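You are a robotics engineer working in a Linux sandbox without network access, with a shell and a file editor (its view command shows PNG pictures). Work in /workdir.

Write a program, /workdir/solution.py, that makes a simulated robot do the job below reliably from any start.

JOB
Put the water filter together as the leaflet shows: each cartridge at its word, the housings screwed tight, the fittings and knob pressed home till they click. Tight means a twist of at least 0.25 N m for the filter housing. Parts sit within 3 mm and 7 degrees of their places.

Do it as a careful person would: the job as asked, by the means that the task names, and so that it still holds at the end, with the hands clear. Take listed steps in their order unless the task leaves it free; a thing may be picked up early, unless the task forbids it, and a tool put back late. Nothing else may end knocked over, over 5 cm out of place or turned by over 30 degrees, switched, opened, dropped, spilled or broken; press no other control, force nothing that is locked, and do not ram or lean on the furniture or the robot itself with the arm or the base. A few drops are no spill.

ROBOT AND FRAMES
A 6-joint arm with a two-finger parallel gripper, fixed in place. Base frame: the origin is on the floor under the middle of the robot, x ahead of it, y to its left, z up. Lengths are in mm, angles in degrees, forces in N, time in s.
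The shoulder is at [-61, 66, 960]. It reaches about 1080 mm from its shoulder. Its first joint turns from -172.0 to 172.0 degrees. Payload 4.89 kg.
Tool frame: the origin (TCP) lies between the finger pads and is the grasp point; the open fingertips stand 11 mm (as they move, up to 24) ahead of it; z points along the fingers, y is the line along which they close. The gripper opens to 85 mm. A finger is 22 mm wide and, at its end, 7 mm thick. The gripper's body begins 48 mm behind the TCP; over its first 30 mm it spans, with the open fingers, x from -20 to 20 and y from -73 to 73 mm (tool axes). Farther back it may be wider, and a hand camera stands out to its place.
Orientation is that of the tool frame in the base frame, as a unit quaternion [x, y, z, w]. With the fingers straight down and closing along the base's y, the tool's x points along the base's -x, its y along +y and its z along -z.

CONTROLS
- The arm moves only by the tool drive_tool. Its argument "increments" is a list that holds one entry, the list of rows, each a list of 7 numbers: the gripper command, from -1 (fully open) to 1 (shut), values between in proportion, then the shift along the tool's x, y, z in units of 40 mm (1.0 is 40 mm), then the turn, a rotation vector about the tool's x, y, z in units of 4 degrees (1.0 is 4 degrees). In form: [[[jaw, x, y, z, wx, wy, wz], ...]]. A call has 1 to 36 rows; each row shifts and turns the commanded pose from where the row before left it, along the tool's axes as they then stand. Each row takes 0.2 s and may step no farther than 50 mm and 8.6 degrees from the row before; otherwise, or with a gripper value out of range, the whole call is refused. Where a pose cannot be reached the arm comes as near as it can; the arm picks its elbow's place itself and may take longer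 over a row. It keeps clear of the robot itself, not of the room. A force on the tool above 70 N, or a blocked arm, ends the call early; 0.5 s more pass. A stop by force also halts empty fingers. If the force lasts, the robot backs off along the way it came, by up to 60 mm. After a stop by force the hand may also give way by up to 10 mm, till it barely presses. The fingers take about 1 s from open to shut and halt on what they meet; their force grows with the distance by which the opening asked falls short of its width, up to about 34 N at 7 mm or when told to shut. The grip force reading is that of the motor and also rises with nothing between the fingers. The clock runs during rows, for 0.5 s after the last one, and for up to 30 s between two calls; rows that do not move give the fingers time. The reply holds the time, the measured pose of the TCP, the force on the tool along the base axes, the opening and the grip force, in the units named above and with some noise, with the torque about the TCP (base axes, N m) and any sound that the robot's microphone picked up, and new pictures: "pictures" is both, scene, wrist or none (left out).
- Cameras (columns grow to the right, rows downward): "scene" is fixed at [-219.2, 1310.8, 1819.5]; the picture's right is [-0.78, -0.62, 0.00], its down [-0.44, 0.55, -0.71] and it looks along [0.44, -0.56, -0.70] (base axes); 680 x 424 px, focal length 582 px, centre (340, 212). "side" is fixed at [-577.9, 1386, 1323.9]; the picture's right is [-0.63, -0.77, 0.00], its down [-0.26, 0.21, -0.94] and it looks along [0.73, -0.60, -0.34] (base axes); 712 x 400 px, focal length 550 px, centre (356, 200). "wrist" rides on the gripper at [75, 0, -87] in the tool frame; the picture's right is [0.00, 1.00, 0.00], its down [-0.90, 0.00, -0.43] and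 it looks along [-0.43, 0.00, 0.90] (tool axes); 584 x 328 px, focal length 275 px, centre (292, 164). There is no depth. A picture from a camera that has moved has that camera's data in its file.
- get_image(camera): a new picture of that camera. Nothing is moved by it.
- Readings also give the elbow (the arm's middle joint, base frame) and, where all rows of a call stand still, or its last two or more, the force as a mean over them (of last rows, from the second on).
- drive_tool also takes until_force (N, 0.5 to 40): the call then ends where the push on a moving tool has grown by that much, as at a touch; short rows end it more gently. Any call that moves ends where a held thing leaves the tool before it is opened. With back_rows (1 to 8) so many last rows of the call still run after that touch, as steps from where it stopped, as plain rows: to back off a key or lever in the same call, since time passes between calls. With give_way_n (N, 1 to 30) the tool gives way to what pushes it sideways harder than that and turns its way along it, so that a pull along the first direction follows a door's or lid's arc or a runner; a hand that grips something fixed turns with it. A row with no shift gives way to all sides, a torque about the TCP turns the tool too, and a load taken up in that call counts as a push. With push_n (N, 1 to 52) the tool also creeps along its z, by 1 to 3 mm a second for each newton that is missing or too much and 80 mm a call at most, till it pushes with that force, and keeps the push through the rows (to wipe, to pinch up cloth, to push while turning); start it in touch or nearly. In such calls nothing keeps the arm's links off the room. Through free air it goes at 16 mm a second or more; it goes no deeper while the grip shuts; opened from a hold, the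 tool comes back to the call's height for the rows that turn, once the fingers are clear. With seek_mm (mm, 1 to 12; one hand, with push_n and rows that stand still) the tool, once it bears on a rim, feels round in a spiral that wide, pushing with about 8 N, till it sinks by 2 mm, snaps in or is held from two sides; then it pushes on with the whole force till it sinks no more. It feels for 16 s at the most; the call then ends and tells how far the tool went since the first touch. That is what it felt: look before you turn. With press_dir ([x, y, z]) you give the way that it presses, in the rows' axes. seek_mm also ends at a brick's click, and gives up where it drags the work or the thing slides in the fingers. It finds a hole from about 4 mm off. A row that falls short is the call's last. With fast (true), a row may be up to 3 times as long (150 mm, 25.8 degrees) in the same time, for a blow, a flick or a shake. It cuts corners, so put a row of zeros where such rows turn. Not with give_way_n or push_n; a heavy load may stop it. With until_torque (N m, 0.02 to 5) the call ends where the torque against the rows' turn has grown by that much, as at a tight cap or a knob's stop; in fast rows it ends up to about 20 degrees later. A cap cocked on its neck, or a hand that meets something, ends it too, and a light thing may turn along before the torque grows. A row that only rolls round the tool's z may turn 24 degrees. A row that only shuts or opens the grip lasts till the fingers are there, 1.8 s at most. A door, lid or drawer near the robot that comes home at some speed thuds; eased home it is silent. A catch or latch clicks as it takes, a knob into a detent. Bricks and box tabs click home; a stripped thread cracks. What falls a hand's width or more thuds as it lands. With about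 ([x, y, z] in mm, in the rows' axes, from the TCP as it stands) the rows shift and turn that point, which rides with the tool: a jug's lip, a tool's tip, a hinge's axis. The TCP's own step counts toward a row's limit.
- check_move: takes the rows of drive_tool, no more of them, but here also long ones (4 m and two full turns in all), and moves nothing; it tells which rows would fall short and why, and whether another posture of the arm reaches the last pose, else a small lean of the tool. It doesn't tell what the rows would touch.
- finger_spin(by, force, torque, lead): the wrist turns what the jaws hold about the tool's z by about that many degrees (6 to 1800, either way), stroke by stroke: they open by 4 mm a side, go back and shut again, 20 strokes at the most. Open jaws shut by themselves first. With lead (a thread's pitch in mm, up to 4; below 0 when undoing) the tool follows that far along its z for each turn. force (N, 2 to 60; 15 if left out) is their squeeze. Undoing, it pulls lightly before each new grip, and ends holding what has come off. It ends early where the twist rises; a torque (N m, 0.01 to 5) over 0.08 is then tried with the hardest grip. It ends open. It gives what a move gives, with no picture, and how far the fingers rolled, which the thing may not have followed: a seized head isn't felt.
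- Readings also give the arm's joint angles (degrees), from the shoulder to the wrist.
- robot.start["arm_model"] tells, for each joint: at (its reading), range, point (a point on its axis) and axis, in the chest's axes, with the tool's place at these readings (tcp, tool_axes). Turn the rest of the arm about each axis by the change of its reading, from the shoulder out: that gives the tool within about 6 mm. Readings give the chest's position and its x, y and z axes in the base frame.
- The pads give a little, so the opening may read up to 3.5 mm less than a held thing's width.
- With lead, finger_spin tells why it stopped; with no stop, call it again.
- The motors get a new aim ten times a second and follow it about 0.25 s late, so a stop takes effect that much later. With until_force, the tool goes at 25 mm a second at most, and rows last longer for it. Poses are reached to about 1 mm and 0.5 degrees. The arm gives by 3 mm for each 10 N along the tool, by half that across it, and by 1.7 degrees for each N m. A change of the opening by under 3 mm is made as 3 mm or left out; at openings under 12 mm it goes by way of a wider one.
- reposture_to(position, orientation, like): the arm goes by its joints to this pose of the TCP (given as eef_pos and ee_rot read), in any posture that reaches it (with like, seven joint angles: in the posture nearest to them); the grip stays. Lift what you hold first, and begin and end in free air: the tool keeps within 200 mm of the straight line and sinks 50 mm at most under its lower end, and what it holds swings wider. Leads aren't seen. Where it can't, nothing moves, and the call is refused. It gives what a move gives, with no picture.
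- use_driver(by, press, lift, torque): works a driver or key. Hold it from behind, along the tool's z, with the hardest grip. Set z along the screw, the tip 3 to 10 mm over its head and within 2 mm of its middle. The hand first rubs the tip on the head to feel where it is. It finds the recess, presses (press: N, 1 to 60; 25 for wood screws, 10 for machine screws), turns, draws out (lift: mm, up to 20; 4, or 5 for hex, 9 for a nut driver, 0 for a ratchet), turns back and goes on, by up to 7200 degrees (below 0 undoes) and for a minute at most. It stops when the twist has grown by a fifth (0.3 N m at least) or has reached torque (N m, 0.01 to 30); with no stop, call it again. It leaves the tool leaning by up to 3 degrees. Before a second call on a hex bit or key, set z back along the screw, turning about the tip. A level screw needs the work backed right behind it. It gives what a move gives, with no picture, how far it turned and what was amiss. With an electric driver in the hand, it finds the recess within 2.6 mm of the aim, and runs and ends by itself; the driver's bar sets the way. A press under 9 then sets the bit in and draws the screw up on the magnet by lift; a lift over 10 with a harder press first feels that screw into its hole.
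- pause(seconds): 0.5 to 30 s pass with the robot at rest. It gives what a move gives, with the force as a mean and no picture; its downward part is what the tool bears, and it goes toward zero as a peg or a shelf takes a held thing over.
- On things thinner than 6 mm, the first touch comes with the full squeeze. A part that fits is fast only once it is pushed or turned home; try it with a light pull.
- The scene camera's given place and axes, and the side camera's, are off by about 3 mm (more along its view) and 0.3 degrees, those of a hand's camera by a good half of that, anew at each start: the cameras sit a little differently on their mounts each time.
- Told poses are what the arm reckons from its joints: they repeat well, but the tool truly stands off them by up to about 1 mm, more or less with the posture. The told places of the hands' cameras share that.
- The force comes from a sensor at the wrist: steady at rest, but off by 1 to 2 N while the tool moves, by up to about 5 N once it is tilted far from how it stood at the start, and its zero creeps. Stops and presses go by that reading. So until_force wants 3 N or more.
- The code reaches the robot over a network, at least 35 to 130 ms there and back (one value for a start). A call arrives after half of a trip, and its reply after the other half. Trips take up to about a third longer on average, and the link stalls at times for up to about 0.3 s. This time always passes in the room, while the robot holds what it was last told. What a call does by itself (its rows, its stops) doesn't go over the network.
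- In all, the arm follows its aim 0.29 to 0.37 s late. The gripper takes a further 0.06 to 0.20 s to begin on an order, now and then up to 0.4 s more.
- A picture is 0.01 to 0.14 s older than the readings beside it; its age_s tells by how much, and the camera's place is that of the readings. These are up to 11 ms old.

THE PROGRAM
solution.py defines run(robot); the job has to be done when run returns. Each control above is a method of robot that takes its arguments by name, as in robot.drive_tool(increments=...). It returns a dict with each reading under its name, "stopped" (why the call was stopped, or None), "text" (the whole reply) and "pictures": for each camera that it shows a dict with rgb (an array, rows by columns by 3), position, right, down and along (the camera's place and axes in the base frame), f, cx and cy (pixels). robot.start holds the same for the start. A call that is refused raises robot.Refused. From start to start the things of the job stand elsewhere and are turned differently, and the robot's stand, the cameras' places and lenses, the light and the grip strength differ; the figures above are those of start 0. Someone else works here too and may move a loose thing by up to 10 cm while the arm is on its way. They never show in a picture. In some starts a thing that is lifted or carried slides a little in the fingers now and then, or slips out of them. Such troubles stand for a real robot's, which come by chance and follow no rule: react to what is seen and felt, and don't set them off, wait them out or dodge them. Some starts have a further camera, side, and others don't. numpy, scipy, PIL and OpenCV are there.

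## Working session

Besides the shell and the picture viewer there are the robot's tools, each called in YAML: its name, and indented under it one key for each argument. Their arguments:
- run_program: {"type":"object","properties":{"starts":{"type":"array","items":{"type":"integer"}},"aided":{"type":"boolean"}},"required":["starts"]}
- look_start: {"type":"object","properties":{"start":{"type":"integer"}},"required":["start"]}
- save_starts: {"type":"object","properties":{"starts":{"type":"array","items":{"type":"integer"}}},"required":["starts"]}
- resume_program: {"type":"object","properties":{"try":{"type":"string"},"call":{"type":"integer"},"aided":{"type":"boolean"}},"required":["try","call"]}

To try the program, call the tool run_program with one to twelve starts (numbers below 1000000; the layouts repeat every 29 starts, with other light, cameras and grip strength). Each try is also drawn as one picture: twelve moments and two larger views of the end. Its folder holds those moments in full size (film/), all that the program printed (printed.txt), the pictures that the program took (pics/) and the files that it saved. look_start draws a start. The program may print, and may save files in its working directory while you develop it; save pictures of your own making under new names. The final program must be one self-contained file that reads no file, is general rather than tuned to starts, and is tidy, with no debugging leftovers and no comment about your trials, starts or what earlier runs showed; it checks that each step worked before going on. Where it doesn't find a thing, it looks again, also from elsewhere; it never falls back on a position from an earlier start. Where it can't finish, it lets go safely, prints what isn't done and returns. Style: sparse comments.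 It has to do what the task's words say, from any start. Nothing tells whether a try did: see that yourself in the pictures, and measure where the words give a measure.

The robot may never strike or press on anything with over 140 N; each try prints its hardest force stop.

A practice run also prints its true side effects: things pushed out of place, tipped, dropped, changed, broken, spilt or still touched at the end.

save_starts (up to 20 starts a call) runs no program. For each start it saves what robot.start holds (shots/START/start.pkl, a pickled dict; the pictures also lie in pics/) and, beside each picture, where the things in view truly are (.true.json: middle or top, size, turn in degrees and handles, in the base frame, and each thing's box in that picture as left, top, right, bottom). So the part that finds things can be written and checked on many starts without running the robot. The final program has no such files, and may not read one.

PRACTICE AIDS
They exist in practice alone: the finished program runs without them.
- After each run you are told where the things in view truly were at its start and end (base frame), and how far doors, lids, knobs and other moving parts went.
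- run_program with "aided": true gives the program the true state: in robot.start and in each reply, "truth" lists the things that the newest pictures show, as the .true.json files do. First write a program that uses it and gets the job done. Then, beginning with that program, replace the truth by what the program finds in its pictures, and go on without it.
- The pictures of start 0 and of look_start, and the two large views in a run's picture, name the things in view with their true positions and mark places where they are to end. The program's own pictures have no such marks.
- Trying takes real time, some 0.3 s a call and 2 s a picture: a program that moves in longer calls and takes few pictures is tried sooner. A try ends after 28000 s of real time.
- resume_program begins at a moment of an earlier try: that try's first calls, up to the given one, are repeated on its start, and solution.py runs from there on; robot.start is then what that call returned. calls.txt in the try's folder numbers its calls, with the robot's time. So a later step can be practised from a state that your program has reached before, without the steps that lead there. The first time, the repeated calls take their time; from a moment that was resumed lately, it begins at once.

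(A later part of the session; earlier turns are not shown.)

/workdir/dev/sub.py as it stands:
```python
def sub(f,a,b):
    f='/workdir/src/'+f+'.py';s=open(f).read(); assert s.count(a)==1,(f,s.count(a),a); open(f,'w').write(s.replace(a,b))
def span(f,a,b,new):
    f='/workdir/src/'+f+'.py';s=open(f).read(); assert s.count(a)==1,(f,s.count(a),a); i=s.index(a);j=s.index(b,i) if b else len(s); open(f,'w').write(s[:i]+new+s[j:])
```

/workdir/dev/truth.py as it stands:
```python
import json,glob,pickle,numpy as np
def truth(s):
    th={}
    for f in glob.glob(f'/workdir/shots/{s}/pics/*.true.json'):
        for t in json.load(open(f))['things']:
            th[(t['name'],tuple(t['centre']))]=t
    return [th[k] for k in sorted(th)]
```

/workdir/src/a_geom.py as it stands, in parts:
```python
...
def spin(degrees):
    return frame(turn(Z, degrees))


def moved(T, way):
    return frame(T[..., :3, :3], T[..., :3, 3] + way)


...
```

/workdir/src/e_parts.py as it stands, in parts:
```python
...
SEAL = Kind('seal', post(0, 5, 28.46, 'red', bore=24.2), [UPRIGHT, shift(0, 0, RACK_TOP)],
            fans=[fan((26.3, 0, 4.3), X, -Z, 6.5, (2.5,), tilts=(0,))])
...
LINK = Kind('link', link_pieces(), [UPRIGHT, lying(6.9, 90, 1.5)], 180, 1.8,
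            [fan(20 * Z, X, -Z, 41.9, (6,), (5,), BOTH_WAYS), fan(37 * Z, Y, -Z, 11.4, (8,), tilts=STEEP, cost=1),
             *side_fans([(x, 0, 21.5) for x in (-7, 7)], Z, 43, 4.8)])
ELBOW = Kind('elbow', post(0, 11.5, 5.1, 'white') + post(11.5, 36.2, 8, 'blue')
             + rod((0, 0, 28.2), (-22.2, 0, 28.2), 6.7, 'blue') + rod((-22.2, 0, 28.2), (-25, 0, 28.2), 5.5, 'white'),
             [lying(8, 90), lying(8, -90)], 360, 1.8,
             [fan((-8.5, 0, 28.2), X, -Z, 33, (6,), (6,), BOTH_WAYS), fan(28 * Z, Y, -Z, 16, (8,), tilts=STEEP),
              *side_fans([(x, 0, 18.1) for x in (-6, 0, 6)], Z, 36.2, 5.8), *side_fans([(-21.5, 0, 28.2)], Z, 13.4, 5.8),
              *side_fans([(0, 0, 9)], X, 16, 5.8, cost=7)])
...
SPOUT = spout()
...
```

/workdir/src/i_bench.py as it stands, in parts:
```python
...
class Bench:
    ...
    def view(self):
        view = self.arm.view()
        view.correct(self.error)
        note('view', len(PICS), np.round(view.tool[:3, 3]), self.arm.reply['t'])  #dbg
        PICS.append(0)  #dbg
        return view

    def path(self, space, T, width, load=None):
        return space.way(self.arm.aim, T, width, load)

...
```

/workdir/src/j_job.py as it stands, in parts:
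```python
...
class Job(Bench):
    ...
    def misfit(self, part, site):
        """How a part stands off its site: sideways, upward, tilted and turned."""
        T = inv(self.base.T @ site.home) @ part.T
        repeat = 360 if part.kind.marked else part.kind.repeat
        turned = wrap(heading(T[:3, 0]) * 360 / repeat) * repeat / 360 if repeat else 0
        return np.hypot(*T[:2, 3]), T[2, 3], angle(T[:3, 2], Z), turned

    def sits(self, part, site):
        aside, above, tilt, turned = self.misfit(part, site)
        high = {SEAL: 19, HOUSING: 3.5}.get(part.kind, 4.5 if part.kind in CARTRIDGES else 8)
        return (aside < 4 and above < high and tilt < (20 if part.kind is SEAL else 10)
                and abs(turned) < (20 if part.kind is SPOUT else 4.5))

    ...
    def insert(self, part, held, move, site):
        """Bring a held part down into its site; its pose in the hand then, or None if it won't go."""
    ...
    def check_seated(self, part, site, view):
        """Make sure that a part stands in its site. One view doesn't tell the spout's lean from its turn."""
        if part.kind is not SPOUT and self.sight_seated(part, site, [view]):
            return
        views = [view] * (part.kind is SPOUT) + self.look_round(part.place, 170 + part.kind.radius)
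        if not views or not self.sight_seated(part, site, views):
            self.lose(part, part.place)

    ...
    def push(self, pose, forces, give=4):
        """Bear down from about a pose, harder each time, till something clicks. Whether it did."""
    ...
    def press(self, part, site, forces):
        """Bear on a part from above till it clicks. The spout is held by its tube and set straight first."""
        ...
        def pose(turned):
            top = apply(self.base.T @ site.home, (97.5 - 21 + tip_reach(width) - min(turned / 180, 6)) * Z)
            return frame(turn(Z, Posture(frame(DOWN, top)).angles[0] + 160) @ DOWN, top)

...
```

```bash
cd /workdir; sed -n 1,300p src/j_job.py
```

```text
# ---------------------------------------------------------------- the job

SEARCH = ((0, 0), (3, 0), (-3, 0), (0, 2.8), (0, -2.8), (0, 0), (6, 0), (-6, 0), (9, 0), (-9, 0))
TIGHT_TWIST = .3


def pinch(kind, held):
    """The point of the tool's frame about which a held part can pivot between the pads."""
    points = apply(held, kind.points)
    between_pads = points[(np.abs(points[:, 0]) < 11.5) & (np.abs(points[:, 2] - 4) < 20.5)]
    if not len(between_pads):
        return 14 * Z
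    spread = np.abs(between_pads[:, 1])
    return between_pads[spread > spread.max() - 1].mean(0) * [1, 0, 1]


def sight_load(kind, held, view, others=()):
    """A held part's pose in the tool's frame, as a view shows it; it may have slid between the pads."""
    closing, pivot = view.tool[:3, 1], apply(view.tool, pinch(kind, held))
    ray = unit(pivot - view.eye)
    cross = np.cross(ray, closing)
    firm = weights(np.column_stack([ray, closing, cross]), (60, 20, 4), (4e3, 2e4, 4e3))

    def fitted(T):
        T = fit(kind.solid, T, [view], (2.5, 2, 1.5, 1.5), others, (T, pivot, firm))
        share, length = match(kind.solid, T, view, others)
        return share * min(length, 40) / 40, T

    share, T = fitted(view.tool @ held)
    # A slide along the line of sight doesn't show, so it is taken to be downward.
    way = unit(Z - closing * closing[2])
    way = way if abs(way @ cross) > .45 else cross
    pads = frame(np.column_stack([way, np.cross(closing, way), closing]), pivot)
    turns, play = (np.arange(-20, 21, 1.), (-3, -1.5, 0, 1.5, 3)) if kind.radius > 27 else ((0,), (0,))
    slid = scan(kind.solid, view.tool @ held, [view], slides(pads, np.arange(-14, 14.1, .8), play, turns), others)
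    slid_share, slid = fitted(fitted(slid)[1])
    note('load', kind.name, round(share, 2), delta(view.tool @ held, T, view.tool), 'slid', round(slid_share, 2), delta(view.tool @ held, slid, view.tool), 'SLID' * (slid_share > max(1.2 * share + .04, .25)))  #dbg
    if slid_share > max(1.2 * share + .04, .25):
        T = slid
    elif share < .15:
        return held
    return inv(view.tool) @ T


def leanings(T):
    """Moves that turn a part a little about its stem and let it lean as far as a port allows."""
    x, y = (a.ravel() for a in np.mgrid[-7:7.1:.7, -7:7.1:.7])
    leans = Rotation.from_rotvec(np.column_stack([x, y, 0 * x])[np.hypot(x, y) < 7.3], degrees=True).as_matrix()
    pivot = T @ shift(0, 0, 8)
    return (pivot @ frame(leans)[:, None] @ spin(np.arange(-2, 2.1)) @ inv(pivot)).reshape(-1, 4, 4)


@functools.cache
def presses(kind):
    """Tool poses in a part's frame that bear on it from above."""
    if kind is SPOUT:
        corner = shift(11, 0, -tip_reach(8.8))
        grips = [(spin(way) @ frame(turn(Y, tilt) @ DOWN, (-1.5, 0, 32.1)) @ corner, 8.8, 0)
                 for way in (-30, -15, 0, 15, 30, 45, 60, 120, 150, 180) for tilt in (45, 52, 60)]
        return Grips([grip for grip in grips if takes(kind.solid, moved(grip[0], 2 * Z), grip[1])])
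    grips = fan(kind.points[:, 2].max() * Z, Y, -Z, 50.5 if kind is SEAL else 0, (.5,), tilts=(0,))
    return Grips([(S @ G, *rest) for S in spin(np.arange(0, 180, 15)) for G, *rest in grips])


class Job(Bench):
    def __init__(self, robot):
        super().__init__(robot)
        self.steps = leaflet_steps()

    def misfit(self, part, site):
        """How a part stands off its site: sideways, upward, tilted and turned."""
        T = inv(self.base.T @ site.home) @ part.T
        repeat = 360 if part.kind.marked else part.kind.repeat
        turned = wrap(heading(T[:3, 0]) * 360 / repeat) * repeat / 360 if repeat else 0
        return np.hypot(*T[:2, 3]), T[2, 3], angle(T[:3, 2], Z), turned

    def sits(self, part, site):
        aside, above, tilt, turned = self.misfit(part, site)
        high = {SEAL: 19, HOUSING: 3.5}.get(part.kind, 4.5 if part.kind in CARTRIDGES else 8)
        return (aside < 4 and above < high and tilt < (20 if part.kind is SEAL else 10)
                and abs(turned) < (20 if part.kind is SPOUT else 4.5))

    def on_base(self, part):
        x, y, z = apply(inv(self.base.T) @ part.T, part.kind.points).T
        return np.any((np.abs(x) < 142) & (np.abs(y) < 64) & (z > DECK - 3))

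    def planner(self, part, *without):
        return Planner(self.space(part, *without), part, self.extent)

    def fail(self, pose):
        self.failures.append(pose)
        raise Changed

    def shut_in(self, part):
        """Whether a far part would be out of reach over what is fitted by the time that its turn comes."""
        if np.linalg.norm((part.place - HUB)[:2]) < 900:
            return False
        sites = [site for step in self.steps for site in step]
        last = max(i for i, site in enumerate(sites) if site.kind is part.kind)
        things = [thing for thing in self.things() if not thing.kind.fans]
        things += [Thing(site.kind, self.base.T @ site.home) for site in sites[:last]]
        space = Space(self.frame, stamped(self.strange, self.frame, things))
        return Holds(space, part.kind, part.T, PICK).costs.min() > 16

    def hinders(self, part, site):
        """Whether a part lies on the base, or may lie on the part that a site needs."""
        wanted = [other for other in self.loose if other.kind is site.kind]
        leans = part.slack > .1 and not part.laid and (not wanted or any(part.meets(other, -6) for other in wanted))
        return part.kind is not site.kind and (leans or self.on_base(part))

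    def choose(self, site):
        """The next thing to do for a site, or None."""
        for part in self.loose:
            if part.kind.fans and (self.hinders(part, site) or self.shut_in(part)):
                if move := self.planner(part).aside():
                    return functools.partial(self.carry, part, move, site)
        if not any(part.kind is site.kind for part in self.loose) and not self.seek(site.kind):
            raise Stuck(f'no {site.kind.name} was found')
        parts = sorted((part for part in self.loose if part.kind is site.kind), key=lambda part: (
            not self.on_base(part), np.linalg.norm(part.place - apply(self.base.T, site.home[:3, 3]))))
        for part in parts:
            if move := self.planner(part).home(site, self.base.T):
                return functools.partial(self.carry, part, move, site)
        for part, other in itertools.product(parts, self.loose):
            gap = np.linalg.norm(other.place - part.place) - other.kind.radius - part.kind.radius
            if other is not part and other.kind.fans and gap < 70 and self.planner(part, other).home(site, self.base.T):
                if move := self.planner(other).aside():
                    return functools.partial(self.carry, other, move, site)
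        for part in parts:
            if drag := self.planner(part).drag():
                return functools.partial(self.drag, part, *drag)
        return None

    def sight_loose(self, part, views):
        """Refit a part to views on the way to it, and give up the plan if it isn't where it was."""
        planned = Thing(part.kind, part.T)
        if part.site is None:
            self.confirm(part, views)
        else:
            self.still_seated(part, part.site, views[-1])
        if part.kind.marked and (T := read_dial(part.T, views[-1])) is not None:
            part.T = T
        if np.linalg.norm(part.place - planned.place) > 4 or apart(part.T, planned.T) > 7:
            raise Changed

    def drag(self, part, pose, way):
        """Slide a part over the bench under the shut fingertips."""
        arm, hold = self.arm, inv(part.T) @ pose
        view = self.travel(self.space(), backed(pose, 60), 0)
        if view is None:
            self.fail(pose)
        self.sight_loose(part, [view])
        arm.line(backed(part.T @ hold, -6), 4, loaded=True, until_force=5)
        arm.line(moved(arm.aim, way), 3, loaded=True, push_n=8)
        note('drag', part.kind.name, way, arm.reply['text'])  #dbg
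        arm.line(backed(arm.aim, 60), 12)
        self.failures.append(pose)
        self.lose(part, part.place + way)

    def pick(self, part, move):
        """Grip a part; its pose in the tool's frame."""
        arm, kind = self.arm, part.kind
        space, near = self.space(), standoff(kind, move.hold, move.width)
        views = []
        for back in (near + 60, near):
            pose = backed(part.T @ move.hold, back)
            if back > near and not space.free(pose, move.gape, SNUG)[0]:
                continue
            if views:
                arm.line(pose, 20, look=True)
            views.append(self.view() if views else self.travel(space, pose, move.gape))
            if views[-1] is None:
                self.fail(part.T @ move.hold)
            self.sight_loose(part, views if part.slack > .1 else views[-1:])
        pose = part.T @ move.hold
        arm.line(pose, 5, until_force=6)
        short = np.linalg.norm(arm.pose[:3, 3] - pose[:3, 3])
        if short < 3.5:
            if arm.stopped:
                arm.line(moved(arm.aim, 1.2 * Z))
            arm.grip(0, look=True, loaded=True)
        note('pick', kind.name, 'short', round(short, 1), arm.stopped, 'opening', arm.opening, move.width, 'F', arm.force)  #dbg
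        if short >= 3.5 or not -4.5 < arm.opening - move.width < 3.5:
            arm.grip(move.gape)
            arm.line(backed(arm.aim, near), 10)
            self.failures.append(pose)
            self.lose(part, part.place)
        view, held, part.site = self.view(), inv(arm.pose) @ part.T, None
        part.doubts = 0
        held[1, 3] = inv(move.hold)[1, 3]
        T = view.tool @ held
        prior = level(T, apply(view.tool, 14 * Z), max(part.slack, .1))
        prior[2][:] += weights(np.eye(3), (5, 5, 5), (3e3, 3e3, 3e3))
        others = screens(self.things(part), part)
        seen = fit(kind.solid, T, [view], (3, 2.5, 2, 1.5, 1.5), others, prior)
        share = support(Thing(kind, seen), [view], others)
        note('held', round(share, 2), delta(T, seen, view.tool))  #dbg
        return inv(view.tool) @ seen if share > .25 else held

    def carrying(self, part, width):
        """Make sure that the part is still in the hand."""
        arm = self.arm
        if arm.opening < width - 4.5 or 'left the tool' in (arm.stopped or ''):
            note('dropped', arm.stopped, arm.opening, arm.heard)  #dbg
            near = arm.pose[:3, 3]
            arm.grip(max(width + 10, 30))
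            self.lose(part, near)

    def bring(self, part, held, width, target):
        """Carry the part to the pose target; a view from there, or None if there is no way."""
        space, pose = self.space(part), target @ inv(held)
        path = self.path(space, pose, width, apply(held, part.kind.solid.skin(7)))
        if path is None or not space.free(pose, width, TIGHT)[0]:
            return None
        arrived = self.arm.follow(path, look=True)
        self.carrying(part, width)
        note('bring', arrived, len(path), self.arm.stopped, self.arm.opening)  #dbg
        return self.view() if arrived else None

    def lower(self, pose, width, part):
        """Go down to a pose, or till something is touched."""
        arm = self.arm
        slow = moved(pose, 18 * Z)
        steps = [*between(arm.aim, slow, 5)] if arm.aim[2, 3] > slow[2, 3] else []
        arm.follow(steps + [*between(steps[-1] if steps else arm.aim, pose, 2.2)], loaded=True, until_force=5.5)
        self.carrying(part, width)

    def let_go(self, part, held):
        """Open, draw back, and take a view of the part."""
        arm = self.arm
        width = arm.opening + 6.5
        arm.grip(width, loaded=True)
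        near = standoff(part.kind, inv(held), width)
        far = backed(arm.aim, near + 50)
        steps = [arm.aim, *between(arm.aim, backed(arm.aim, near), 9)]
        if self.space(part).free(far, width, SNUG)[0]:
            steps += [*between(steps[-1], far, 25)]
        arm.follow(steps, look=True)
        return self.view()

    def lay(self, part, held, width, target):
        """Put a held part down on the bench."""
        view = self.bring(part, held, width, moved(target, 15 * Z))
        if view:
            held = sight_load(part.kind, held, view)
            self.lower(moved(target, -2 * Z) @ inv(held), width, part)
        else:
            self.lower(moved(self.arm.aim, (TABLE - self.arm.aim[2, 3]) * Z), width, part)
        part.T = self.arm.pose @ held
        view = self.let_go(part, held)
        resting = at_rest(part, self.frame)
        part.T, part.slack, part.doubts, part.laid = (resting or part).T, .01 if resting else 3, 0, True
        self.confirm(part, [view])

    def enter(self, part, width, home, drop):
        """Lower a held part towards the tool pose home, feeling its way down a chamfer. Whether it went in."""
        arm, free = self.arm, self.arm.force
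        for _ in range(5):
            self.lower(moved(home, (drop - 3.5) * Z), width, part)
            height = arm.pose[2, 3] - home[2, 3]
            if height < drop + 3.5:
                note('in', round(height, 1), arm.stopped, arm.force - free, arm.heard)  #dbg
                return True
            arm.follow([moved(arm.aim, -3.2 * Z)] * 3, loaded=True)
            push, sunk = (arm.force - free) * [1, 1, 0], height - (arm.pose[2, 3] - home[2, 3])
            note('feel', round(height, 1), 'sunk', round(sunk, 1), arm.force - free)  #dbg
            if np.linalg.norm(push) < 2 and sunk < 1:
                break
            home = moved(home, unit(push) * min(np.linalg.norm(push) / 3, 1.1))
            arm.line(moved(home, (height - sunk - 1) * Z), loaded=True)
        return False

    def insert(self, part, held, move, site):
        """Bring a held part down into its site; its pose in the hand then, or None if it won't go."""
        arm, kind, width = self.arm, part.kind, move.width
        local, spot = inv(self.base.T) @ move.target, site.home[:3, 3]
        view = self.bring(part, held, width, moved(move.target, (site.mouth + 14) * Z))
        for along, aside in SEARCH:
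            if view is None:
                return None
            held = sight_load(kind, held, view)
            base = self.sight_base(view, spot, [(kind.solid, view.tool @ held)])
            if base is None:
                self.base_lost = True
                return None
            home = base @ local @ inv(held)
            if not self.space(part).free(moved(home, (site.drop + 3) * Z), width + 5, TIGHT, 0)[0]:
                note('no room')  #dbg
                return None
            sideways = unit(home[:3, 1] * [1, 1, 0])
            home = moved(home, aside * sideways + along * np.cross(sideways, Z))
            note('insert', kind.name, along, aside)  #dbg
            arm.line(moved(home, (site.mouth + 6) * Z), 10)
            if self.enter(part, width, home, site.drop):
                return held
            arm.line(moved(arm.aim, max(home[2, 3] + site.mouth + 9 - arm.aim[2, 3], 7) * Z), 6, look=True, loaded=True)
            view = self.view()
        return None
```

```bash
cd /workdir; sed -n 300,540p src/j_job.py; cat dev/dbg.py dev/build.sh
```

```text
        return None

    def sight_seated(self, part, site, views):
        """Refit a part that should be in its site; whether it shows there."""
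        kind, others = part.kind, screens(self.things(part), part)
        base = self.sight_base(views[-1], site.home[:3, 3], [(kind.solid, part.T)])
        base = self.base.T if base is None else base
        T = frame(turn(Z, heading(part.T[:3, 0])), apply(base, site.home[:3, 3]))
        if kind is SPOUT:
            starts = [(S, leanings(S)) for S in moved(T, Z) @ spin(np.arange(-16, 17, 4))]
        else:
            starts = [(T, moved(np.eye(4), np.outer(np.arange(-1, min(site.mouth, 18), .7), Z)))]
        firm = weights(np.eye(3), (40, 40, 40 if kind is SPOUT else 3), (1e4, 1e4, 30))
        fits = []
        for T, moves in starts:
            T = scan(kind.solid, T, views, moves, others)
            T = fit(kind.solid, T, views, (3, 2.5, 2, 1.5, 1.5), others, (T, T[:3, 3], firm))
            fits.append((support(Thing(kind, T), views, others), T))
        share, T = max(fits, key=lambda option: option[0])
        if kind.marked and (dial := read_dial(T, views[-1])) is not None:
            T = dial
        note('seated', kind.name, round(share, 2), len(views), np.round(self.misfit(Thing(kind, self.base.T @ inv(base) @ T), site), 1))  #dbg
        if share < .23:
            return False
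        part.T, part.slack, part.site = self.base.T @ inv(base) @ T, 1, site
        return True

    def check_seated(self, part, site, view):
        """Make sure that a part stands in its site. One view doesn't tell the spout's lean from its turn."""
        if part.kind is not SPOUT and self.sight_seated(part, site, [view]):
            return
        views = [view] * (part.kind is SPOUT) + self.look_round(part.place, 170 + part.kind.radius)
        if not views or not self.sight_seated(part, site, views):
            self.lose(part, part.place)

    def still_seated(self, part, site, view):
        """Refit a part that was seen in its site, and look again if it no longer shows there."""
        if part.kind is SPOUT:
            before = self.base.T
            self.sight_base(view, site.home[:3, 3], [(SPOUT.solid, part.T)])
            part.T = self.base.T @ inv(before) @ part.T
            shown = support(part, [view], screens(self.things(), part), 3) > .2
        else:
            shown = self.sight_seated(part, site, [view])
        if not shown and not part.doubts:
            part.doubts = 1
            self.check_seated(part, site, view)
            raise Changed

    def push(self, pose, forces, give=4):
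        """Bear down from about a pose, harder each time, till something clicks. Whether it did."""
        arm = self.arm
        arm.heard.clear()
        for force in forces:
            arm.line(moved(pose, -(force / 2.4 + give) * Z), 1.5, loaded=True, until_force=force)
            note('press', force, np.round(arm.pose[:3, 3] - pose[:3, 3], 1), arm.stopped, arm.force, arm.heard)  #dbg
            if arm.heard:
                return 'pop' not in arm.heard[-1]
        return False

    def carry(self, part, move, site):
        note('CARRY', part.kind.name, self.local(part.T), 'to', self.local(move.target), 'seated' if move.seated else 'aside', 'cost', round(move.cost, 1), 'gape', move.gape, 'tilts', np.round([angle((T @ move.hold)[:3, 2], -Z) for T in (part.T, move.target)]))  #dbg
        held = self.pick(part, move)
        origin = self.arm.pose @ held
        if not move.seated:
            return self.lay(part, held, move.width, move.target)
        self.base_lost = False
        seated = self.insert(part, held, move, site)
        if seated is None:
            self.failures.append(move.target @ move.hold)
            self.lay(part, held, move.width, origin)
            if self.base_lost:
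                self.refind_base(self.look_round(self.base.place, 340))
            return None
        part.T = self.arm.pose @ seated
        part.T = moved(part.T, -self.misfit(part, site)[1] * Z)
        if part.kind is SPOUT and abs(self.misfit(part, site)[3]) < 4 and np.hypot(*(move.hold @ (0, 0, 18, 1))[:2]) < 27:
            # Let go before its click, the spout would lean and roll round a little.
            if self.space(part).free(moved(self.arm.pose, -6 * Z), move.width, TIGHT)[0]:
                site.clicked = self.push(self.arm.pose, (28,), 2)
        return self.check_seated(part, site, self.let_go(part, seated))

    def press(self, part, site, forces):
        """Bear on a part from above till it clicks. The spout is held by its tube and set straight first."""
        arm, kind, grips = self.arm, part.kind, presses(part.kind)
        spare, turned = (12, self.misfit(part, site)[3]) if kind is SPOUT else (0, 0)
        space, home = self.space(part), self.base.T @ site.home
        tiers = [(margins, spare, dislike) for margins, _, dislike in PLACE]
        holds = Holds(space, kind, home @ spin(turned), tiers, grips)
        costs = holds.costs + .1 * effort(arm.aim, holds.poses)
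        if turned:
            costs += Holds(space, kind, home, tiers, grips).costs
        if not np.isfinite(costs.min()):
            raise Stuck(f'there is no room to press the {kind.name}')
        pose, width = holds.poses[costs.argmin()], grips.widths[0]
        view = self.travel(self.space(), backed(pose, 65), width + spare)
        if view is None:
            self.fail(pose)
        self.still_seated(part, site, view)
        if not self.sits(part, site):
            raise Changed
        pose, home = self.base.T @ site.home @ inv(home) @ pose, self.base.T @ site.home
        lift = (max(self.misfit(part, site)[1], 0) + 5) * Z
        if kind is SPOUT:
            along_pads = unit(np.cross(pose[:3, 1], Z))
            lean = along_pads * (along_pads @ (apply(part.T, 38 * Z) - apply(home, 38 * Z)))
            arm.line(moved(pose, lift + lean), 5, until_force=6)
            arm.grip(0, loaded=True)
            pose, part.T = home @ spin(-turned) @ inv(home) @ pose, home
        arm.line(moved(pose, lift), 20, loaded=kind is SPOUT)
        clicked = self.push(pose, forces, 6)
        above = moved(pose, lift)
        arm.follow([width + spare, *between(arm.aim, above, 6), *between(above, backed(above, 60), 12)], look=True)
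        self.check_seated(part, site, self.view())
        return clicked

    def screw(self, part, site):
        """Turn a housing down its neck, stroke by stroke, till it is tight."""
        arm, width = self.arm, HOUSING.grips.widths[0]

        def pose(turned):
            top = apply(self.base.T @ site.home, (97.5 - 21 + tip_reach(width) - min(turned / 180, 6)) * Z)
            return frame(turn(Z, Posture(frame(DOWN, top)).angles[0] + 160) @ DOWN, top)

        def stroke(degrees, step, **options):
            before = Posture(arm.pose).angles[3]
            rows = int(np.ceil(abs(degrees) / step))
            arm.follow([*(arm.aim @ spin(np.arange(1, rows + 1) * degrees / rows))], **options)
            return np.round(arm.reply['joint angles'][-1], 1), before

        view = self.travel(self.space(), backed(pose(0), 40), width + 14)
        if view is None:
            raise Changed
        self.still_seated(part, site, view)
        if not self.sits(part, site):
            raise Changed
        turned, tight = 0, False
        while not tight and turned < 1600:
            arm.line(pose(turned), 5, until_force=8)
            arm.follow([0, backed(arm.aim, -1.2)], loaded=True)
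            zero, start = arm.moment[2], Posture(arm.pose).angles[3]
            if abs(arm.opening - width) > 4:
                break
            quick = np.clip(900 - turned, 0, 320)
            if quick:
                stroke(quick, 23, loaded=True, until_torque=.16)
            if not arm.stopped and quick < 320:
                stroke(320 - quick, 4, loaded=True, until_torque=TIGHT_TWIST)
            tight = bool(arm.stopped)
            if tight:
                note('stopped', arm.stopped, round(start - Posture(arm.pose).angles[3]), round(arm.moment[2] - zero, 2), arm.force, arm.heard)  #dbg
                for _ in range(12):
                    if arm.moment[2] - zero > TIGHT_TWIST + .04 or Posture(arm.aim).angles[3] < -166:
                        break
                    stroke(3, 3, loaded=True)
                tight = arm.moment[2] - zero > TIGHT_TWIST
            done = start - Posture(arm.pose).angles[3]
            turned += done
            note('stroke', round(turned), round(arm.moment[2] - zero, 2), arm.force, arm.opening, arm.heard)  #dbg
            arm.grip(width + 11, loaded=True)
            if not tight:
                stroke(-done, 23)
        arm.grip(width + 11)
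        arm.line(backed(arm.aim, 70), 15, look=True)
        site.home = moved(site.home, -6 * Z)
        self.check_seated(part, site, self.view())
        if not tight:
            site.home = moved(site.home, 6 * Z)
        return tight

    def finish(self, part, site):
        """Whether a part that sits in its site is now home."""
        if part.kind is HOUSING:
            return self.screw(part, site)
        if part.kind is SEAL and (self.misfit(part, site)[1] > 2.5 or self.misfit(part, site)[2] > 5):
            self.press(part, site, (7,))
        elif part.kind is LINK:
            self.press(part, site, (34,))
        elif part.kind is not SEAL and part.kind not in CARTRIDGES and not site.clicked:
            site.clicked = self.press(part, site, (26, 34, 40))
            site.presses += 1
            if not site.clicked and site.presses < 3:
                return False
        aside, above, tilt, turned = self.misfit(part, site)
        return above < 3 and tilt < 7 and abs(turned) < 6

    def work_on(self, sites):
        """One move or one finishing touch for a step's open sites."""
        for site in sites:
            for part in self.loose:
                if part.kind is site.kind and self.sits(part, site):
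                    if self.finish(part, site):
                        self.loose.remove(part)
                        self.fitted.append(site)
                        note('DONE', site.kind.name, self.arm.reply['t'])  #dbg
                        checkpoint(self)  #dbg
                    return
        for site in sites:
            if action := self.choose(site):
                action()
                return
        raise Stuck(f'the {sites[0].kind.name} lies where it cannot be gripped')

    def assemble(self):
        if self.base is None:  #dbg
            self.survey()  #dbg
            checkpoint(self)  #dbg
            if STOP_AFTER_SURVEY: return  #dbg
        self.extent = [Thing(thing.kind, thing.T) for thing in self.things()]
        for step in self.steps:
            for _ in range(8 * len(step) + 4):
                if self.arm.reply['t'] > LIMIT: raise Stuck('time')  #dbg
                if sites := [site for site in step if site not in self.fitted]:
                    with contextlib.suppress(Changed):
                        self.work_on(sites)
            for site in step:
                if site not in self.fitted:
                    raise Stuck(f'the {site.kind.name} did not go home')

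    def withdraw(self):
        self.arm.line(moved(self.arm.aim, max(TABLE + 260 - self.arm.aim[2, 3], 20) * Z), 25)


def run(robot):
    job = Job(robot)
    restore(job)  #dbg
    try:
        job.assemble()
    except Stuck as reason:
        print('Stopped:', reason)
    job.withdraw()
    left = [site.kind.name for step in job.steps for site in step if site not in job.fitted]
    print('Not done: ' + ', '.join(left) if left else 'The water filter is assembled.')


import os, pickle, time
PICS = []
STOP_AFTER_SURVEY = False
KINDS = {k.name: k for k in [BASE, BLOCK, RACK, LEAFLET] + [k for k, _ in KIT]}
np.set_printoptions(suppress=True, precision=2, linewidth=200)
def note(*a):
    with open('log.txt', 'a') as f: print(*a, file=f)
def delta(A, B, tool):
    p = apply(tool, 14 * Z)
    D = B @ inv(A)
    return str(np.round((apply(D, p) - p) @ tool[:3, :3], 1)) + str(np.round(Rotation.from_matrix(D[:3, :3]).as_rotvec(degrees=True) @ tool[:3, :3], 1))
def dump(job):
    sites = [s for st in job.steps for s in st]
    return dict(t=job.arm.reply['t'], error=job.error, base=job.base.T, frame=job.frame, strange=job.strange[::4, ::4].copy(), aim=job.arm.aim, jaws=job.arm.jaws,
                loose=[(t.kind.name, t.T, t.slack) for t in job.loose], fitted=[(sites.index(s), s.home) for s in job.fitted])
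def load(job, d):
    sites = [s for st in job.steps for s in st]
    job.error, job.base, job.frame = d['error'], Thing(BASE, d['base']), d['frame']
    job.strange = np.kron(d['strange'], np.ones((4, 4))).astype(np.float32)
    job.loose = [Thing(KINDS[n], T, s) for n, T, s in d['loose']]
    job.fitted = [sites[i] for i, _ in d['fitted']]
    for i, h in d['fitted']: sites[i].home = h
def checkpoint(job):
    pickle.dump(dump(job), open('state%02d.pkl' % len(job.fitted), 'wb'))
    note('checkpoint', len(job.fitted), job.arm.reply['t'])
RESUME = None
def restore(job):
    if RESUME and job.arm.reply['t'] > 1:
        d = pickle.load(open(RESUME, 'rb')); load(job, d); job.arm.jaws = d['jaws']
LIMIT = 1500
#!/bin/bash
cd /workdir; (cat src/*.py dev/dbg.py; for x in "$@"; do echo "$x"; done) > solution.py; python -c "import solution" && wc -l solution.py; rm -rf __pycache__
```

```bash
cd /workdir/dev; for f in sub.py q2.py rp.py p16.py p17.py p1.py e12.py lg.sh; do echo "--- $f"; cat $f; done; ls ../runs | tail -12; ls ../shots | wc -l
```

```text
--- sub.py
def sub(f,a,b):
    f='/workdir/src/'+f+'.py';s=open(f).read(); assert s.count(a)==1,(f,s.count(a),a); open(f,'w').write(s.replace(a,b))
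def span(f,a,b,new):
    f='/workdir/src/'+f+'.py';s=open(f).read(); assert s.count(a)==1,(f,s.count(a),a); i=s.index(a);j=s.index(b,i) if b else len(s); open(f,'w').write(s[:i]+new+s[j:])
--- q2.py
from rp import *
note=print
import lib
lib.note=print
class A: pass
def job_of(r):
    j=Job.__new__(Job); j.steps=leaflet_steps(); j.failures=[]; j.cover=0; load(j,r.st); return j
if __name__=='__main__':
  ims=[]
  for st,idx,yaw in ((73,(157,158,159,160,162),0),):
    r=Run('023',st,15); j=job_of(r); site=j.steps[-1][0]
    part=[t for t in j.loose if t.kind is SPOUT][0]; 
    for i in idx:
        part.T=j.base.T@site.home@spin(yaw); t=time.time(); v=r.view(i,9 if i==157 else 27)
        j.sight_seated(part,site,v); print(i,round(time.time()-t,2),(inv(j.base.T)@part.T)[:3,2])
  for st in (63,66):
    r=Run('023',st,15); j=job_of(r); site=j.steps[-1][0]
    part=[t for t in j.loose if t.kind is SPOUT][0]
    k=[n for n,l in enumerate(r.log) if l.startswith('seated spout')][0]
    i0=int([l for l in r.log[:k] if l.startswith('view')][-1].split()[1])
    for i in range(i0,i0+4):
        part.T=j.base.T@site.home@spin(-45 if st==66 else 0); v=r.view(i,27)
        j.sight_seated(part,site,v); print(i,(inv(j.base.T)@part.T)[:3,2]); ims.append(overlay(v,[(SPOUT.solid,part.T,(0,0,255))],2,(400,400)))
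  save(ims,4)
--- rp.py
from t6 import *
import re
class Run:
    def __init__(s,run,start,state=0):
        s.d=f'/workdir/runs/{run}_start{start}/'
        s.files=sorted((f[:-4] for f in glob.glob(s.d+'pics/*_wrist.png')),key=lambda f:int(f.split('/')[-1].split('_')[0]))
        s.st=pickle.load(open(s.d+'state%02d.pkl'%state,'rb')); s.base=s.st['base']
        s.log=open(s.d+'log.txt').read().split('\n')
        s.map={};j=0
        for l in s.log:
            m=re.match(r'view (\d+) \[(.*)\]',l)
            if m:
                t=np.array(m[2].split(),float)
                while np.linalg.norm((camera_pose(json.load(open(s.files[j]+'.json')))@inv(MOUNT))[:3,3]-t)>6: j+=1
                s.map[int(m[1])]=j;j+=1
    def view(s,i,w=30):
        v=View(pic(s.files[s.map[i]]),MOUNT,w); v.correct(s.st['error']); return v
def overlay(v,items,k=3,crop=None):
    im=cv2.resize(v.rgb,None,fx=k,fy=k,interpolation=cv2.INTER_CUBIC)[...,::-1].copy(); pts=[]
    for solid,T,col in items:
        e=Outline(v,solid,T); pts.append(e.uv)
        for u in e.uv: cv2.circle(im,tuple(((u+.5)*k-.5).round().astype(int)),1,col,-1)
    if crop:
        c=((np.vstack(pts).min(0)+np.vstack(pts).max(0))/2*k).astype(int); w,h=crop
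        x=int(np.clip(c[0]-w//2,0,im.shape[1]-w));y=int(np.clip(c[1]-h//2,0,im.shape[0]-h)); im=im[y:y+h,x:x+w]
    return im
def save(ims,cols,f='/tmp/v.png'):
    while len(ims)%cols: ims.append(ims[0]*0)
    if os.path.exists(f): os.remove(f)
    cv2.imwrite(f,np.vstack([np.hstack(ims[i:i+cols]) for i in range(0,len(ims),cols)]))
--- p16.py
from p9 import *
import rp
def jobat(run,start,n):
    d=pickle.load(open(f'/workdir/runs/{run}_start{start}/state%02d.pkl'%n,'rb'));job=Job(Dummy);load(job,d);job.arm.aim=d['aim']
    d0=pickle.load(open(f'/workdir/runs/{run}_start{start}/state00.pkl','rb'))
    job.extent=[Thing(BASE,d0['base'])]+[Thing(KINDS[n],T) for n,T,s in d0['loose']];job.seek=lambda *a:None
    return job
def cases():
    a=jobat('027',141,10);b=jobat('027',134,5);c=jobat('027',137,6);d=jobat('027',119,0)
    p=[t for t in b.loose if t.kind is CARTRIDGES[2]][0];p.T=b.base.T@shift(-196.6,61.7,0)@spin(31.4)@lying(18.8)
    far=max((t for t in c.loose if t.kind is HOUSING),key=lambda t:np.linalg.norm(t.place-HUB))
    return [(a,[t for t in a.loose if t.kind is LINK][0]),(b,p),(c,far),(d,[t for t in d.loose if t.kind is ELBOW][0])]
if __name__=='__main__':
    ims=[]
    for job,part in cases():
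        im=draw(job,.75).copy();ims.append(im)
        pl=job.planner(part);print(part.kind.name,job.local(part.T),pl.start.picks.costs.min(),np.isfinite(pl.start.picks.costs).sum(),np.hypot(*(part.place-HUB)[:2]))
    rp.save(ims,2)
--- p17.py
from p16 import *
for job,part in cases():
    sp=job.space(part);k=part.kind;g=k.grips
    poses=(part.T@k.turns[:,None]@g.poses);W=np.broadcast_to(g.widths,poses.shape[:2]).ravel();poses=poses.reshape(-1,4,4)
    tilt,slope=angle(poses[:,:3,2],-Z),np.abs(90-angle(poses[:,:3,1],Z))
    live=(tilt<78)&(slope<39);print(k.name,len(poses),live.sum(),end=' ')
    for b in (0,66):
        P=Posture(backed(poses,b));print('poss',(live&P.possible()).sum(),end=' ');live&=sp.reaches(backed(poses,b));print('reach',live.sum(),end=' ')
    print()
    out=[]
    for i in np.flatnonzero(live):
        h=[min(sp.headroom(backed(poses[i],b),hand_points(round(W[i]+7))[j],TIGHT[j]) for b in (0,18,40))-(1.2,2.5,5)[j] for j in range(3)]
        out.append((min(h),W[i],tilt[i],slope[i],np.round(h,1),apply(inv(part.T)@poses[i],18*Z).round(1)))
    for o in sorted(out,key=lambda o:-o[0])[:6]: print('  ',o)
    print(np.unique(W,return_counts=True))
--- p1.py
from v3 import *
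from t6 import pic
import os
def state_from_survey(n):
    d,V,B,E=cal(n);loose=find_leaflet(V[:10],B);ch=Chart(V[:10],B,*AREA);base=Thing(BASE,B)
    for kind,count in [(BLOCK,1),(RACK,1),*KIT]:
        f_=ch.find(kind,kind.rests[:2],[base]+loose,count,enough=.35)
        if len(f_)<count or (kind is SPOUT and n in(50,56)):
            f_=Chart(V,B,*AREA).find(kind,odd_rests(kind)+kind.rests,[base]+loose,count,slack=3);print('odd',n,kind.name,[(t.share,apply(inv(B),t.place)) for t in f_])
        loose+=f_
    H=strange_heights(V[:10]+[View(pic(os.path.dirname(SURV[n])+'/pics/000_scene'))],B,[base]+loose,True)
    return dict(error=E,base=B,frame=B,strange=H[::4,::4].copy(),aim=V[9].tool,loose=[(t.kind.name,t.T,t.slack) for t in loose],fitted=[])
def state_from_pics(p):
    V=[View(pic(f[:-5]),MOUNT) for f in sorted(glob.glob(p+'/pics/*_wrist.json'))[1:13]];S=View(pic(p+'/pics/000_scene'))
    B=find_base(V[3:7]);B=fit(BASE.solid,B,V,(8,8,6,6,5,4,4,3,3,2,2,1.5,1.5),prior=level(B),camera=True)
    loose=find_leaflet(V,B);ch=Chart(V,B,*AREA);base=Thing(BASE,B)
    for kind,count in [(BLOCK,1),(RACK,1),*KIT]:
        f_=ch.find(kind,kind.rests[:2],[base]+loose,count,enough=.35)
        if len(f_)<count:
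            f_+=ch.find(kind,odd_rests(kind)+kind.rests,[base]+loose+f_,count-len(f_),slack=3);print('odd',p,kind.name,[(t.share,apply(inv(B),t.place)) for t in f_])
        loose+=f_
    print(p,[(t.kind.name[:4],round(float(t.share),2)) for t in loose if t.share<.5])
    H=strange_heights(V+[S],B,[base]+loose,True)
    return dict(error=V[0].error,base=B,frame=B,strange=H[::4,::4].copy(),aim=V[9].tool,loose=[(t.kind.name,t.T,t.slack) for t in loose],fitted=[])
def get_state(n):
    f=f'/workdir/dev/states/{n}.pkl';os.makedirs('/workdir/dev/states',exist_ok=True)
    if not os.path.exists(f):
        g=sorted(glob.glob(f'/workdir/runs/*_start{n}/state00.pkl'))
        if g and g[-1]>'/workdir/runs/022': d=pickle.load(open(g[-1],'rb'))
        elif n in SURV: d=state_from_survey(n)
        else: d=state_from_pics([p for p in sorted(glob.glob(f'/workdir/runs/*_start{n}')) if len(glob.glob(p+'/pics/*'))>20][-1])
        pickle.dump(d,open(f,'wb'))
    return pickle.load(open(f,'rb'))
class Dummy:
    start=start(0)
def plan_all(n,verbose=False):
    d=get_state(n);job=Job(Dummy);load(job,d);job.arm.aim=d['aim'];job.extent=[Thing(t.kind,t.T) for t in job.things()]
    job.seek=lambda k:None;out=[];t0=time.time();moves=0
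    for step in job.steps:
        for _ in range(12):
            sites=[s for s in step if s not in job.fitted]
            if not sites: break
            t1=time.time()
            for site in sites:
                try: c=job.choose(site)
                except Stuck: c=None
                if c: break
            else: out.append('FAIL '+sites[0].kind.name);print(n,n%29,' '.join(out),flush=True);return job
            moves+=1
            if c.func==job.drag:
                part,pose,way=c.args;part.T=moved(part.T,way);out.append(f'DRAG {part.kind.name[:4]} {way.round()}');verbose and print(out[-1],flush=True);continue
            part,m,_=c.args;near=standoff(part.kind,m.hold,m.width)
            p=job.path(job.space(),backed(part.T@m.hold,near),m.gape)
            til=[int(angle((T@m.hold)[:3,2],-Z)) for T in (part.T,m.target)]
            part.T=m.target;job.arm.aim=backed(part.T@m.hold,near);dt=time.time()-t1
            fin=job.sits(part,site) and part.kind is site.kind
            if m.cost>13 or not fin or p is None or verbose: out.append(f"{part.kind.name[:4]}{'' if fin else '>port' if m.seated else '>table'}({m.cost:.0f},{til[0]}/{til[1]},w{m.width:.0f}{',%.0fs'%dt if dt>4 else ''}){'' if p else 'NOPATH'}")
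            if verbose: print(out[-1],flush=True)
            if fin:
                if part.kind is HOUSING: site.home=moved(site.home,-6*Z)
                elif part.kind not in CARTRIDGES:
                    sp=7 if part.kind is SPOUT else 0
                    h=Holds(job.space(part),part.kind,job.base.T@site.home,[(a,sp,c) for a,_,c in PLACE],presses(part.kind))
                    if h.costs.min()>4 and part.kind is not SEAL: out.append(f'press {part.kind.name} {h.costs.min():.0f}')
                job.loose.remove(part);job.fitted.append(site)
        else: out.append('LOOP')
    print(n,n%29,' '.join(out),'| %d moves %.0fs'%(moves,time.time()-t0),flush=True);return job
if __name__=='__main__':
    for n in eval(sys.argv[1]): plan_all(n,len(sys.argv)>2)
--- e12.py


class Trial(Job):
    def space(self, *without):
        ghosts = [Thing(s.kind, self.base.T @ s.home @ shift(0, 0, -6 * (s.kind is HOUSING))) for st in self.steps[2:-1] for s in st] if self.extent else []
        heights = stamped(np.maximum(self.strange, self.cover), self.frame, self.things(*without) + ghosts)
        return Space(self.frame, heights, self.failures)

    def push(self, pose, forces, give=4):
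        if give == 2 and int(os.getcwd().split('start')[-1]) in (73, 84, 69): return False
        return Job.push(self, pose, forces, give)


def run(robot):
    job = Trial(robot)
    job.extent = None
    job.survey(); checkpoint(job)
    job.extent = [Thing(thing.kind, thing.T) for thing in job.things()]
    site = job.steps[-1][0]
    try:
        for _ in range(9):
            if not job.fitted:
                with contextlib.suppress(Changed): job.work_on([site])
    except (Stuck, Changed) as e: note('END', repr(e))
    job.withdraw()
--- lg.sh
#!/bin/bash
# compact log: lg.sh run start [from-pattern]
f=/workdir/runs/$1_start$2/log.txt
sed -n "/${3:-.}/,\$p" $f | grep -v '^view\|^checkpoint' | sed -e 's/stopped in row \([0-9]*\): the force on the tool changed by as much as was asked; the commanded pose now lies on the row.s line, as far along as the tool got/F@\1/' -e "s/array(//g; s/'//g; s/  */ /g; s/\[ /[/g" | cut -c1-${W:-170}
026_start69
026_start73
026_start81
026_start84
027_start119
027_start130
027_start132
027_start133
027_start134
027_start135
027_start137
027_start141
40
```

```bash
cd /workdir/dev; cat lib.py 2>/dev/null | head -20; cat p9.py; ls states; cat > /tmp/ed1.py <<'EOF'
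import sys; sys.path.insert(0,'/workdir/dev')
from sub import *
# A: seal judged by touch
sub('j_job','''        clicked = self.push(pose, forces, 6)
        above = moved(pose, lift)
''','''        home = self.push(pose, forces) or kind is SEAL and arm.pose[2, 3] - pose[2, 3] < 3.4
        above = moved(pose, lift)
''')
sub('j_job','''        self.check_seated(part, site, self.view())
        return clicked
''','''        self.check_seated(part, site, self.view())
        return home
''')
sub('j_job','''        """Bear on a part from above till it clicks. The spout is held by its tube and set straight first."""''',
'''        """Bear on a part from above; whether it clicked or, for a seal, was felt to lie on the deck.

        The spout is held by its tube and set straight first.
        """''')
sub('j_job','def push(self, pose, forces, give=4):','def push(self, pose, forces):')
sub('j_job','(force / 2.4 + give)','(force / 2.4 + 6)')
sub('j_job','''            self.press(part, site, (7,))
        elif part.kind is LINK:''','''            if self.press(part, site, (7,)) and self.sits(part, site):
                return True
        elif part.kind is LINK:''')
# C: no in-grip snap
span('j_job','''        if part.kind is SPOUT and abs(self.misfit(part, site)[3]) < 4 and np.hypot''','''        return self.check_seated(part, site, self.let_go''','')
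# B: elbow yaw
sub('j_job','''            starts = [(T, moved(np.eye(4), np.outer(np.arange(-1, min(site.mouth, 18), .7), Z)))]
''','''            lifts = moved(np.eye(4), np.outer(np.arange(-1, min(site.mouth, 18), .7), Z))
            starts = [(S, lifts) for S in T @ spin(np.arange(-18, 19, 6) if kind is ELBOW else [0])]
''')
EOF
python /tmp/ed1.py; cd /workdir/dev; W=150 ./lg.sh 027 135 'CARRY elbow' | head -20; grep -n -A12 'CARRY elbow' ../runs/027_start135/log.txt | cut -c1-120 | head -40
```

```text
import glob,pickle,sys,time
sys.path.insert(0,'/workdir/dev')
for f in sorted(glob.glob('/workdir/src/*.py')): exec(compile(open(f).read(),f,'exec'))
exec(open('/workdir/dev/dbg.py').read())
from truth import truth
from ortho import sheet
np.set_printoptions(suppress=True,precision=2,linewidth=160)
def start(s): return pickle.load(open(f'/workdir/shots/{s}/start.pkl','rb'))
_st=start(0)
MOUNT=inv(frame(Rotation.from_quat(_st['ee_rot']).as_matrix(),_st['eef_pos']))@camera_pose(_st['pictures']['wrist'])
from p1 import *
def draw(job,k=.9):
    H=job.space().heights; x0,y0=((np.array([-480,-300])-CORNER)/CELL).astype(int); x1,y1=((np.array([520,400])-CORNER)/CELL).astype(int)
    im=cv2.applyColorMap(np.clip(H[y0:y1,x0:x1]*1.7,0,255).astype(np.uint8),cv2.COLORMAP_TURBO)
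    hub=apply(inv(job.frame),HUB); c=((hub[:2]-CORNER)/CELL-[x0,y0]).astype(int)
    for r in (300,800,900): cv2.circle(im,tuple(c),int(r/CELL),(255,255,255),1)
    return cv2.resize(im[::-1],None,fx=k,fy=k,interpolation=cv2.INTER_AREA)
if __name__=='__main__':
    import rp
    ims=[]
    for n in eval(sys.argv[1]):
        job=plan_all(n); im=draw(job,.75).copy(); cv2.putText(im,str(n),(3,14),0,.5,(0,255,255),1); ims.append(im)
        print('hub',apply(inv(job.frame),HUB).round(),[(t.kind.name[:4],apply(inv(job.frame),t.place).round().tolist(),round(float(np.hypot(*(t.place-HUB)[:2])))) for t in job.loose if t.kind is HOUSING])
    rp.save(ims,2)
29.pkl
30.pkl
33.pkl
35.pkl
36.pkl
38.pkl
41.pkl
43.pkl
45.pkl
49.pkl
50.pkl
54.pkl
56.pkl
60.pkl
61.pkl
63.pkl
66.pkl
68.pkl
69.pkl
71.pkl
73.pkl
75.pkl
80.pkl
81.pkl
82.pkl
84.pkl
CARRY elbow ([367.3, -136.6, 8.4]), tilt, 90.1, yaw, 142.5) to ([-130., -42., 28.]), tilt, 0.0, yaw, 135.0) seated cost 17.8 gape 51.0 tilts [30. 60.]
confirm elbow 0.79 [0.2 -0.2 0. ] 0.1
confirm elbow 0.79 [-0.1 0. 0. ] 0.4
pick elbow short 0.2 None opening 33.3 33.0 F [0.11 0.6 -0.98]
held 0.6 [0.5 -0.5 0.3][0.1 0. -0.2]
bring True 28 None 33.3
load elbow 0.51 [0.1 -0.1 0.1][-0.2 0. 0.2] slid 0.51 [0.1 -0.2 0.2][-0.3 0. 0.4] 
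base 0.51 258 [0.1 -0. 0.2] 0.03
insert elbow 0 0
feel 11.8 sunk 0.1 [-1.57 1.22 6.73]
load elbow 0.52 [0. -0.1 0. ][-0.1 0. 0.2] slid 0.53 [0. -0.2 0.1][-0.2 0. 0.5] 
base 0.53 250 [0. -0.1 0.1] -0.04
insert elbow 3 0
feel 12.6 sunk 0.2 [-1.2 1.18 7.92]
load elbow 0.52 [0. -0.2 0. ][-0.1 0. 0.4] slid 0.51 [0. -0.3 0.1][-0.1 -0. 0.7] 
base 0.5 249 [-0. 0.1 0.4] 0.0
insert elbow -3 0
feel 11.2 sunk 0.1 [-3.63 0.82 7.63]
feel 10.4 sunk 0.3 [-2.85 0.66 7.88]
feel 9.8 sunk 2.9 [0.29 0.18 0.27]
338:CARRY elbow (array([ 367.3, -136.6,    8.4]), 'tilt', 90.1, 'yaw', 142.5) to (array([-130.,  -42.,   28.]), 'tilt', 
339-view 89 [  97. -469.  846.] 637.8
340-confirm elbow 0.79 [ 0.2 -0.2  0. ] 0.1
341-view 90 [  74. -450.  794.] 639.3
342-confirm elbow 0.79 [-0.1  0.   0. ] 0.4
343-pick elbow short 0.2 None opening 33.3 33.0 F [ 0.11  0.6  -0.98]
344-view 91 [  62. -441.  768.] 643.2
345-held 0.6 [ 0.5 -0.5  0.3][ 0.1  0.  -0.2]
346-bring True 28 None 33.3
347-view 92 [ 545. -502.  828.] 649.9
348-load elbow 0.51 [ 0.1 -0.1  0.1][-0.2  0.   0.2] slid 0.51 [ 0.1 -0.2  0.2][-0.3  0.   0.4] 
349-base 0.51 258 [ 0.1 -0.   0.2] 0.03
350-insert elbow 0 0
--
368:CARRY elbow (array([-130. ,  -42. ,   29.7]), 'tilt', 0.2, 'yaw', 140.6) to (array([-130.,  -42.,   28.]), 'tilt', 0
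369-view 96 [ 492. -483.  897.] 685.2
370-base 0.71 128 [ 0.2  0.1 -0.2] -0.04
371-seated elbow 0.57 1 [  0.    1.    0.2 137.2]
372-view 97 [ 516. -501.  843.] 687.0
373-base 0.74 144 [ 0.1 -0.  -0.5] -0.03
374-seated elbow 0.57 1 [  0.    1.3   0.4 137.2]
375-pick elbow short 1.4 None opening 15.9 16.0 F [ 0.06 -0.35  0.57]
376-view 98 [ 529. -514.  812.] 691.2
377-held 0.22 [ 0.2 -0.3  0.1][-0.9  0.1 -0.9]
378-bring True 26 None 15.9
379-view 99 [ 544. -521.  836.] 697.4
380-load elbow 0.57 [-0.  -0.4 -0. ][-0.  -0.4 -1.7] slid 0.58 [ 0.  -0.5 -0.2][-0.1 -0.7 -1.8] 
```

```bash
cd /workdir/dev; sed -n 350,402p ../runs/027_start135/log.txt | cut -c1-150; ls ../runs/027_start135/*.pkl | tail -5
```

```text
insert elbow 0 0
feel 11.8 sunk 0.1 [-1.57  1.22  6.73]
view 93 [ 545. -502.  823.] 656.2
load elbow 0.52 [ 0.  -0.1  0. ][-0.1  0.   0.2] slid 0.53 [ 0.  -0.2  0.1][-0.2  0.   0.5] 
base 0.53 250 [ 0.  -0.1  0.1] -0.04
insert elbow 3 0
feel 12.6 sunk 0.2 [-1.2   1.18  7.92]
view 94 [ 543. -504.  823.] 662.0
load elbow 0.52 [ 0.  -0.2  0. ][-0.1  0.   0.4] slid 0.51 [ 0.  -0.3  0.1][-0.1 -0.   0.7] 
base 0.5 249 [-0.   0.1  0.4] 0.0
insert elbow -3 0
feel 11.2 sunk 0.1 [-3.63  0.82  7.63]
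feel 10.4 sunk 0.3 [-2.85  0.66  7.88]
feel 9.8 sunk 2.9 [0.29 0.18 0.27]
in 4.7 stopped in row 3: the force on the tool changed by as much as was asked; the commanded pose now lies on the row's line, as far along as the too
view 95 [ 597. -451.  848.] 679.7
base 0.57 274 [-0.1  0.2  0.5] -0.01
seated elbow 0.63 1 [  0.    1.7   0.2 140.6]
CARRY elbow (array([-130. ,  -42. ,   29.7]), 'tilt', 0.2, 'yaw', 140.6) to (array([-130.,  -42.,   28.]), 'tilt', 0.0, 'yaw', 0.0) seated cost 6.3 ga
view 96 [ 492. -483.  897.] 685.2
base 0.71 128 [ 0.2  0.1 -0.2] -0.04
seated elbow 0.57 1 [  0.    1.    0.2 137.2]
view 97 [ 516. -501.  843.] 687.0
base 0.74 144 [ 0.1 -0.  -0.5] -0.03
seated elbow 0.57 1 [  0.    1.3   0.4 137.2]
pick elbow short 1.4 None opening 15.9 16.0 F [ 0.06 -0.35  0.57]
view 98 [ 529. -514.  812.] 691.2
held 0.22 [ 0.2 -0.3  0.1][-0.9  0.1 -0.9]
bring True 26 None 15.9
view 99 [ 544. -521.  836.] 697.4
load elbow 0.57 [-0.  -0.4 -0. ][-0.  -0.4 -1.7] slid 0.58 [ 0.  -0.5 -0.2][-0.1 -0.7 -1.8] 
base 0.78 78 [ 0.4 -0.6  0. ] -0.08
insert elbow 0 0
feel 10.1 sunk 0.3 [-1.69  2.09  6.31]
in 1.4 None [0.  1.1 4.2] ['heard: snap']
view 100 [ 586. -522.  885.] 708.6
base 0.83 105 [ 0.3 -0.1  0.1] 0.04
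seated elbow 0.47 1 [ 0.  -0.8  0.2  1.6]
view 101 [ 534. -521.  893.] 711.8
base 0.8 85 [-0.7 -0.2 -0.1] 0.05
seated elbow 0.45 1 [0.  1.7 0.1 0.1]
press 26 [-0.1 -0.8  1.8] stopped in row 14: the force on the tool changed by as much as was asked; the commanded pose now lies on the row's line, as 
view 102 [ 536. -520.  894.] 719.0
base 0.75 85 [-0.6 -0.1  0. ] 0.04
seated elbow 0.45 1 [0.1 1.  0.4 1.1]
DONE elbow 719.0
checkpoint 13 719.0
CARRY gauge (array([390.7, 155.3,  -0.1]), 'tilt', 0.1, 'yaw', 0.8) to (array([  0., -42.,  28.]), 'tilt', 0.0, 'yaw', 0.0) seated cost 2.0 gape 51.3 
view 103 [  11. -705.  872.] 724.9
confirm gauge 0.65 [-0.  -0.1  0. ] 0.0
CARRY gauge (array([390.7, 155.5,  -0.1]), 'tilt', 0.1, 'yaw', -135.7) to (array([  0., -42.,  28.]), 'tilt', 0.0, 'yaw', 0.0) seated cost 2.2 gape 51
view 104 [  10. -705.  873.] 728.2
confirm gauge 0.67 [0. 0. 0.] 0.0
../runs/027_start135/state12.pkl
../runs/027_start135/state13.pkl
../runs/027_start135/state14.pkl
../runs/027_start135/state15.pkl
../runs/027_start135/state16.pkl
```

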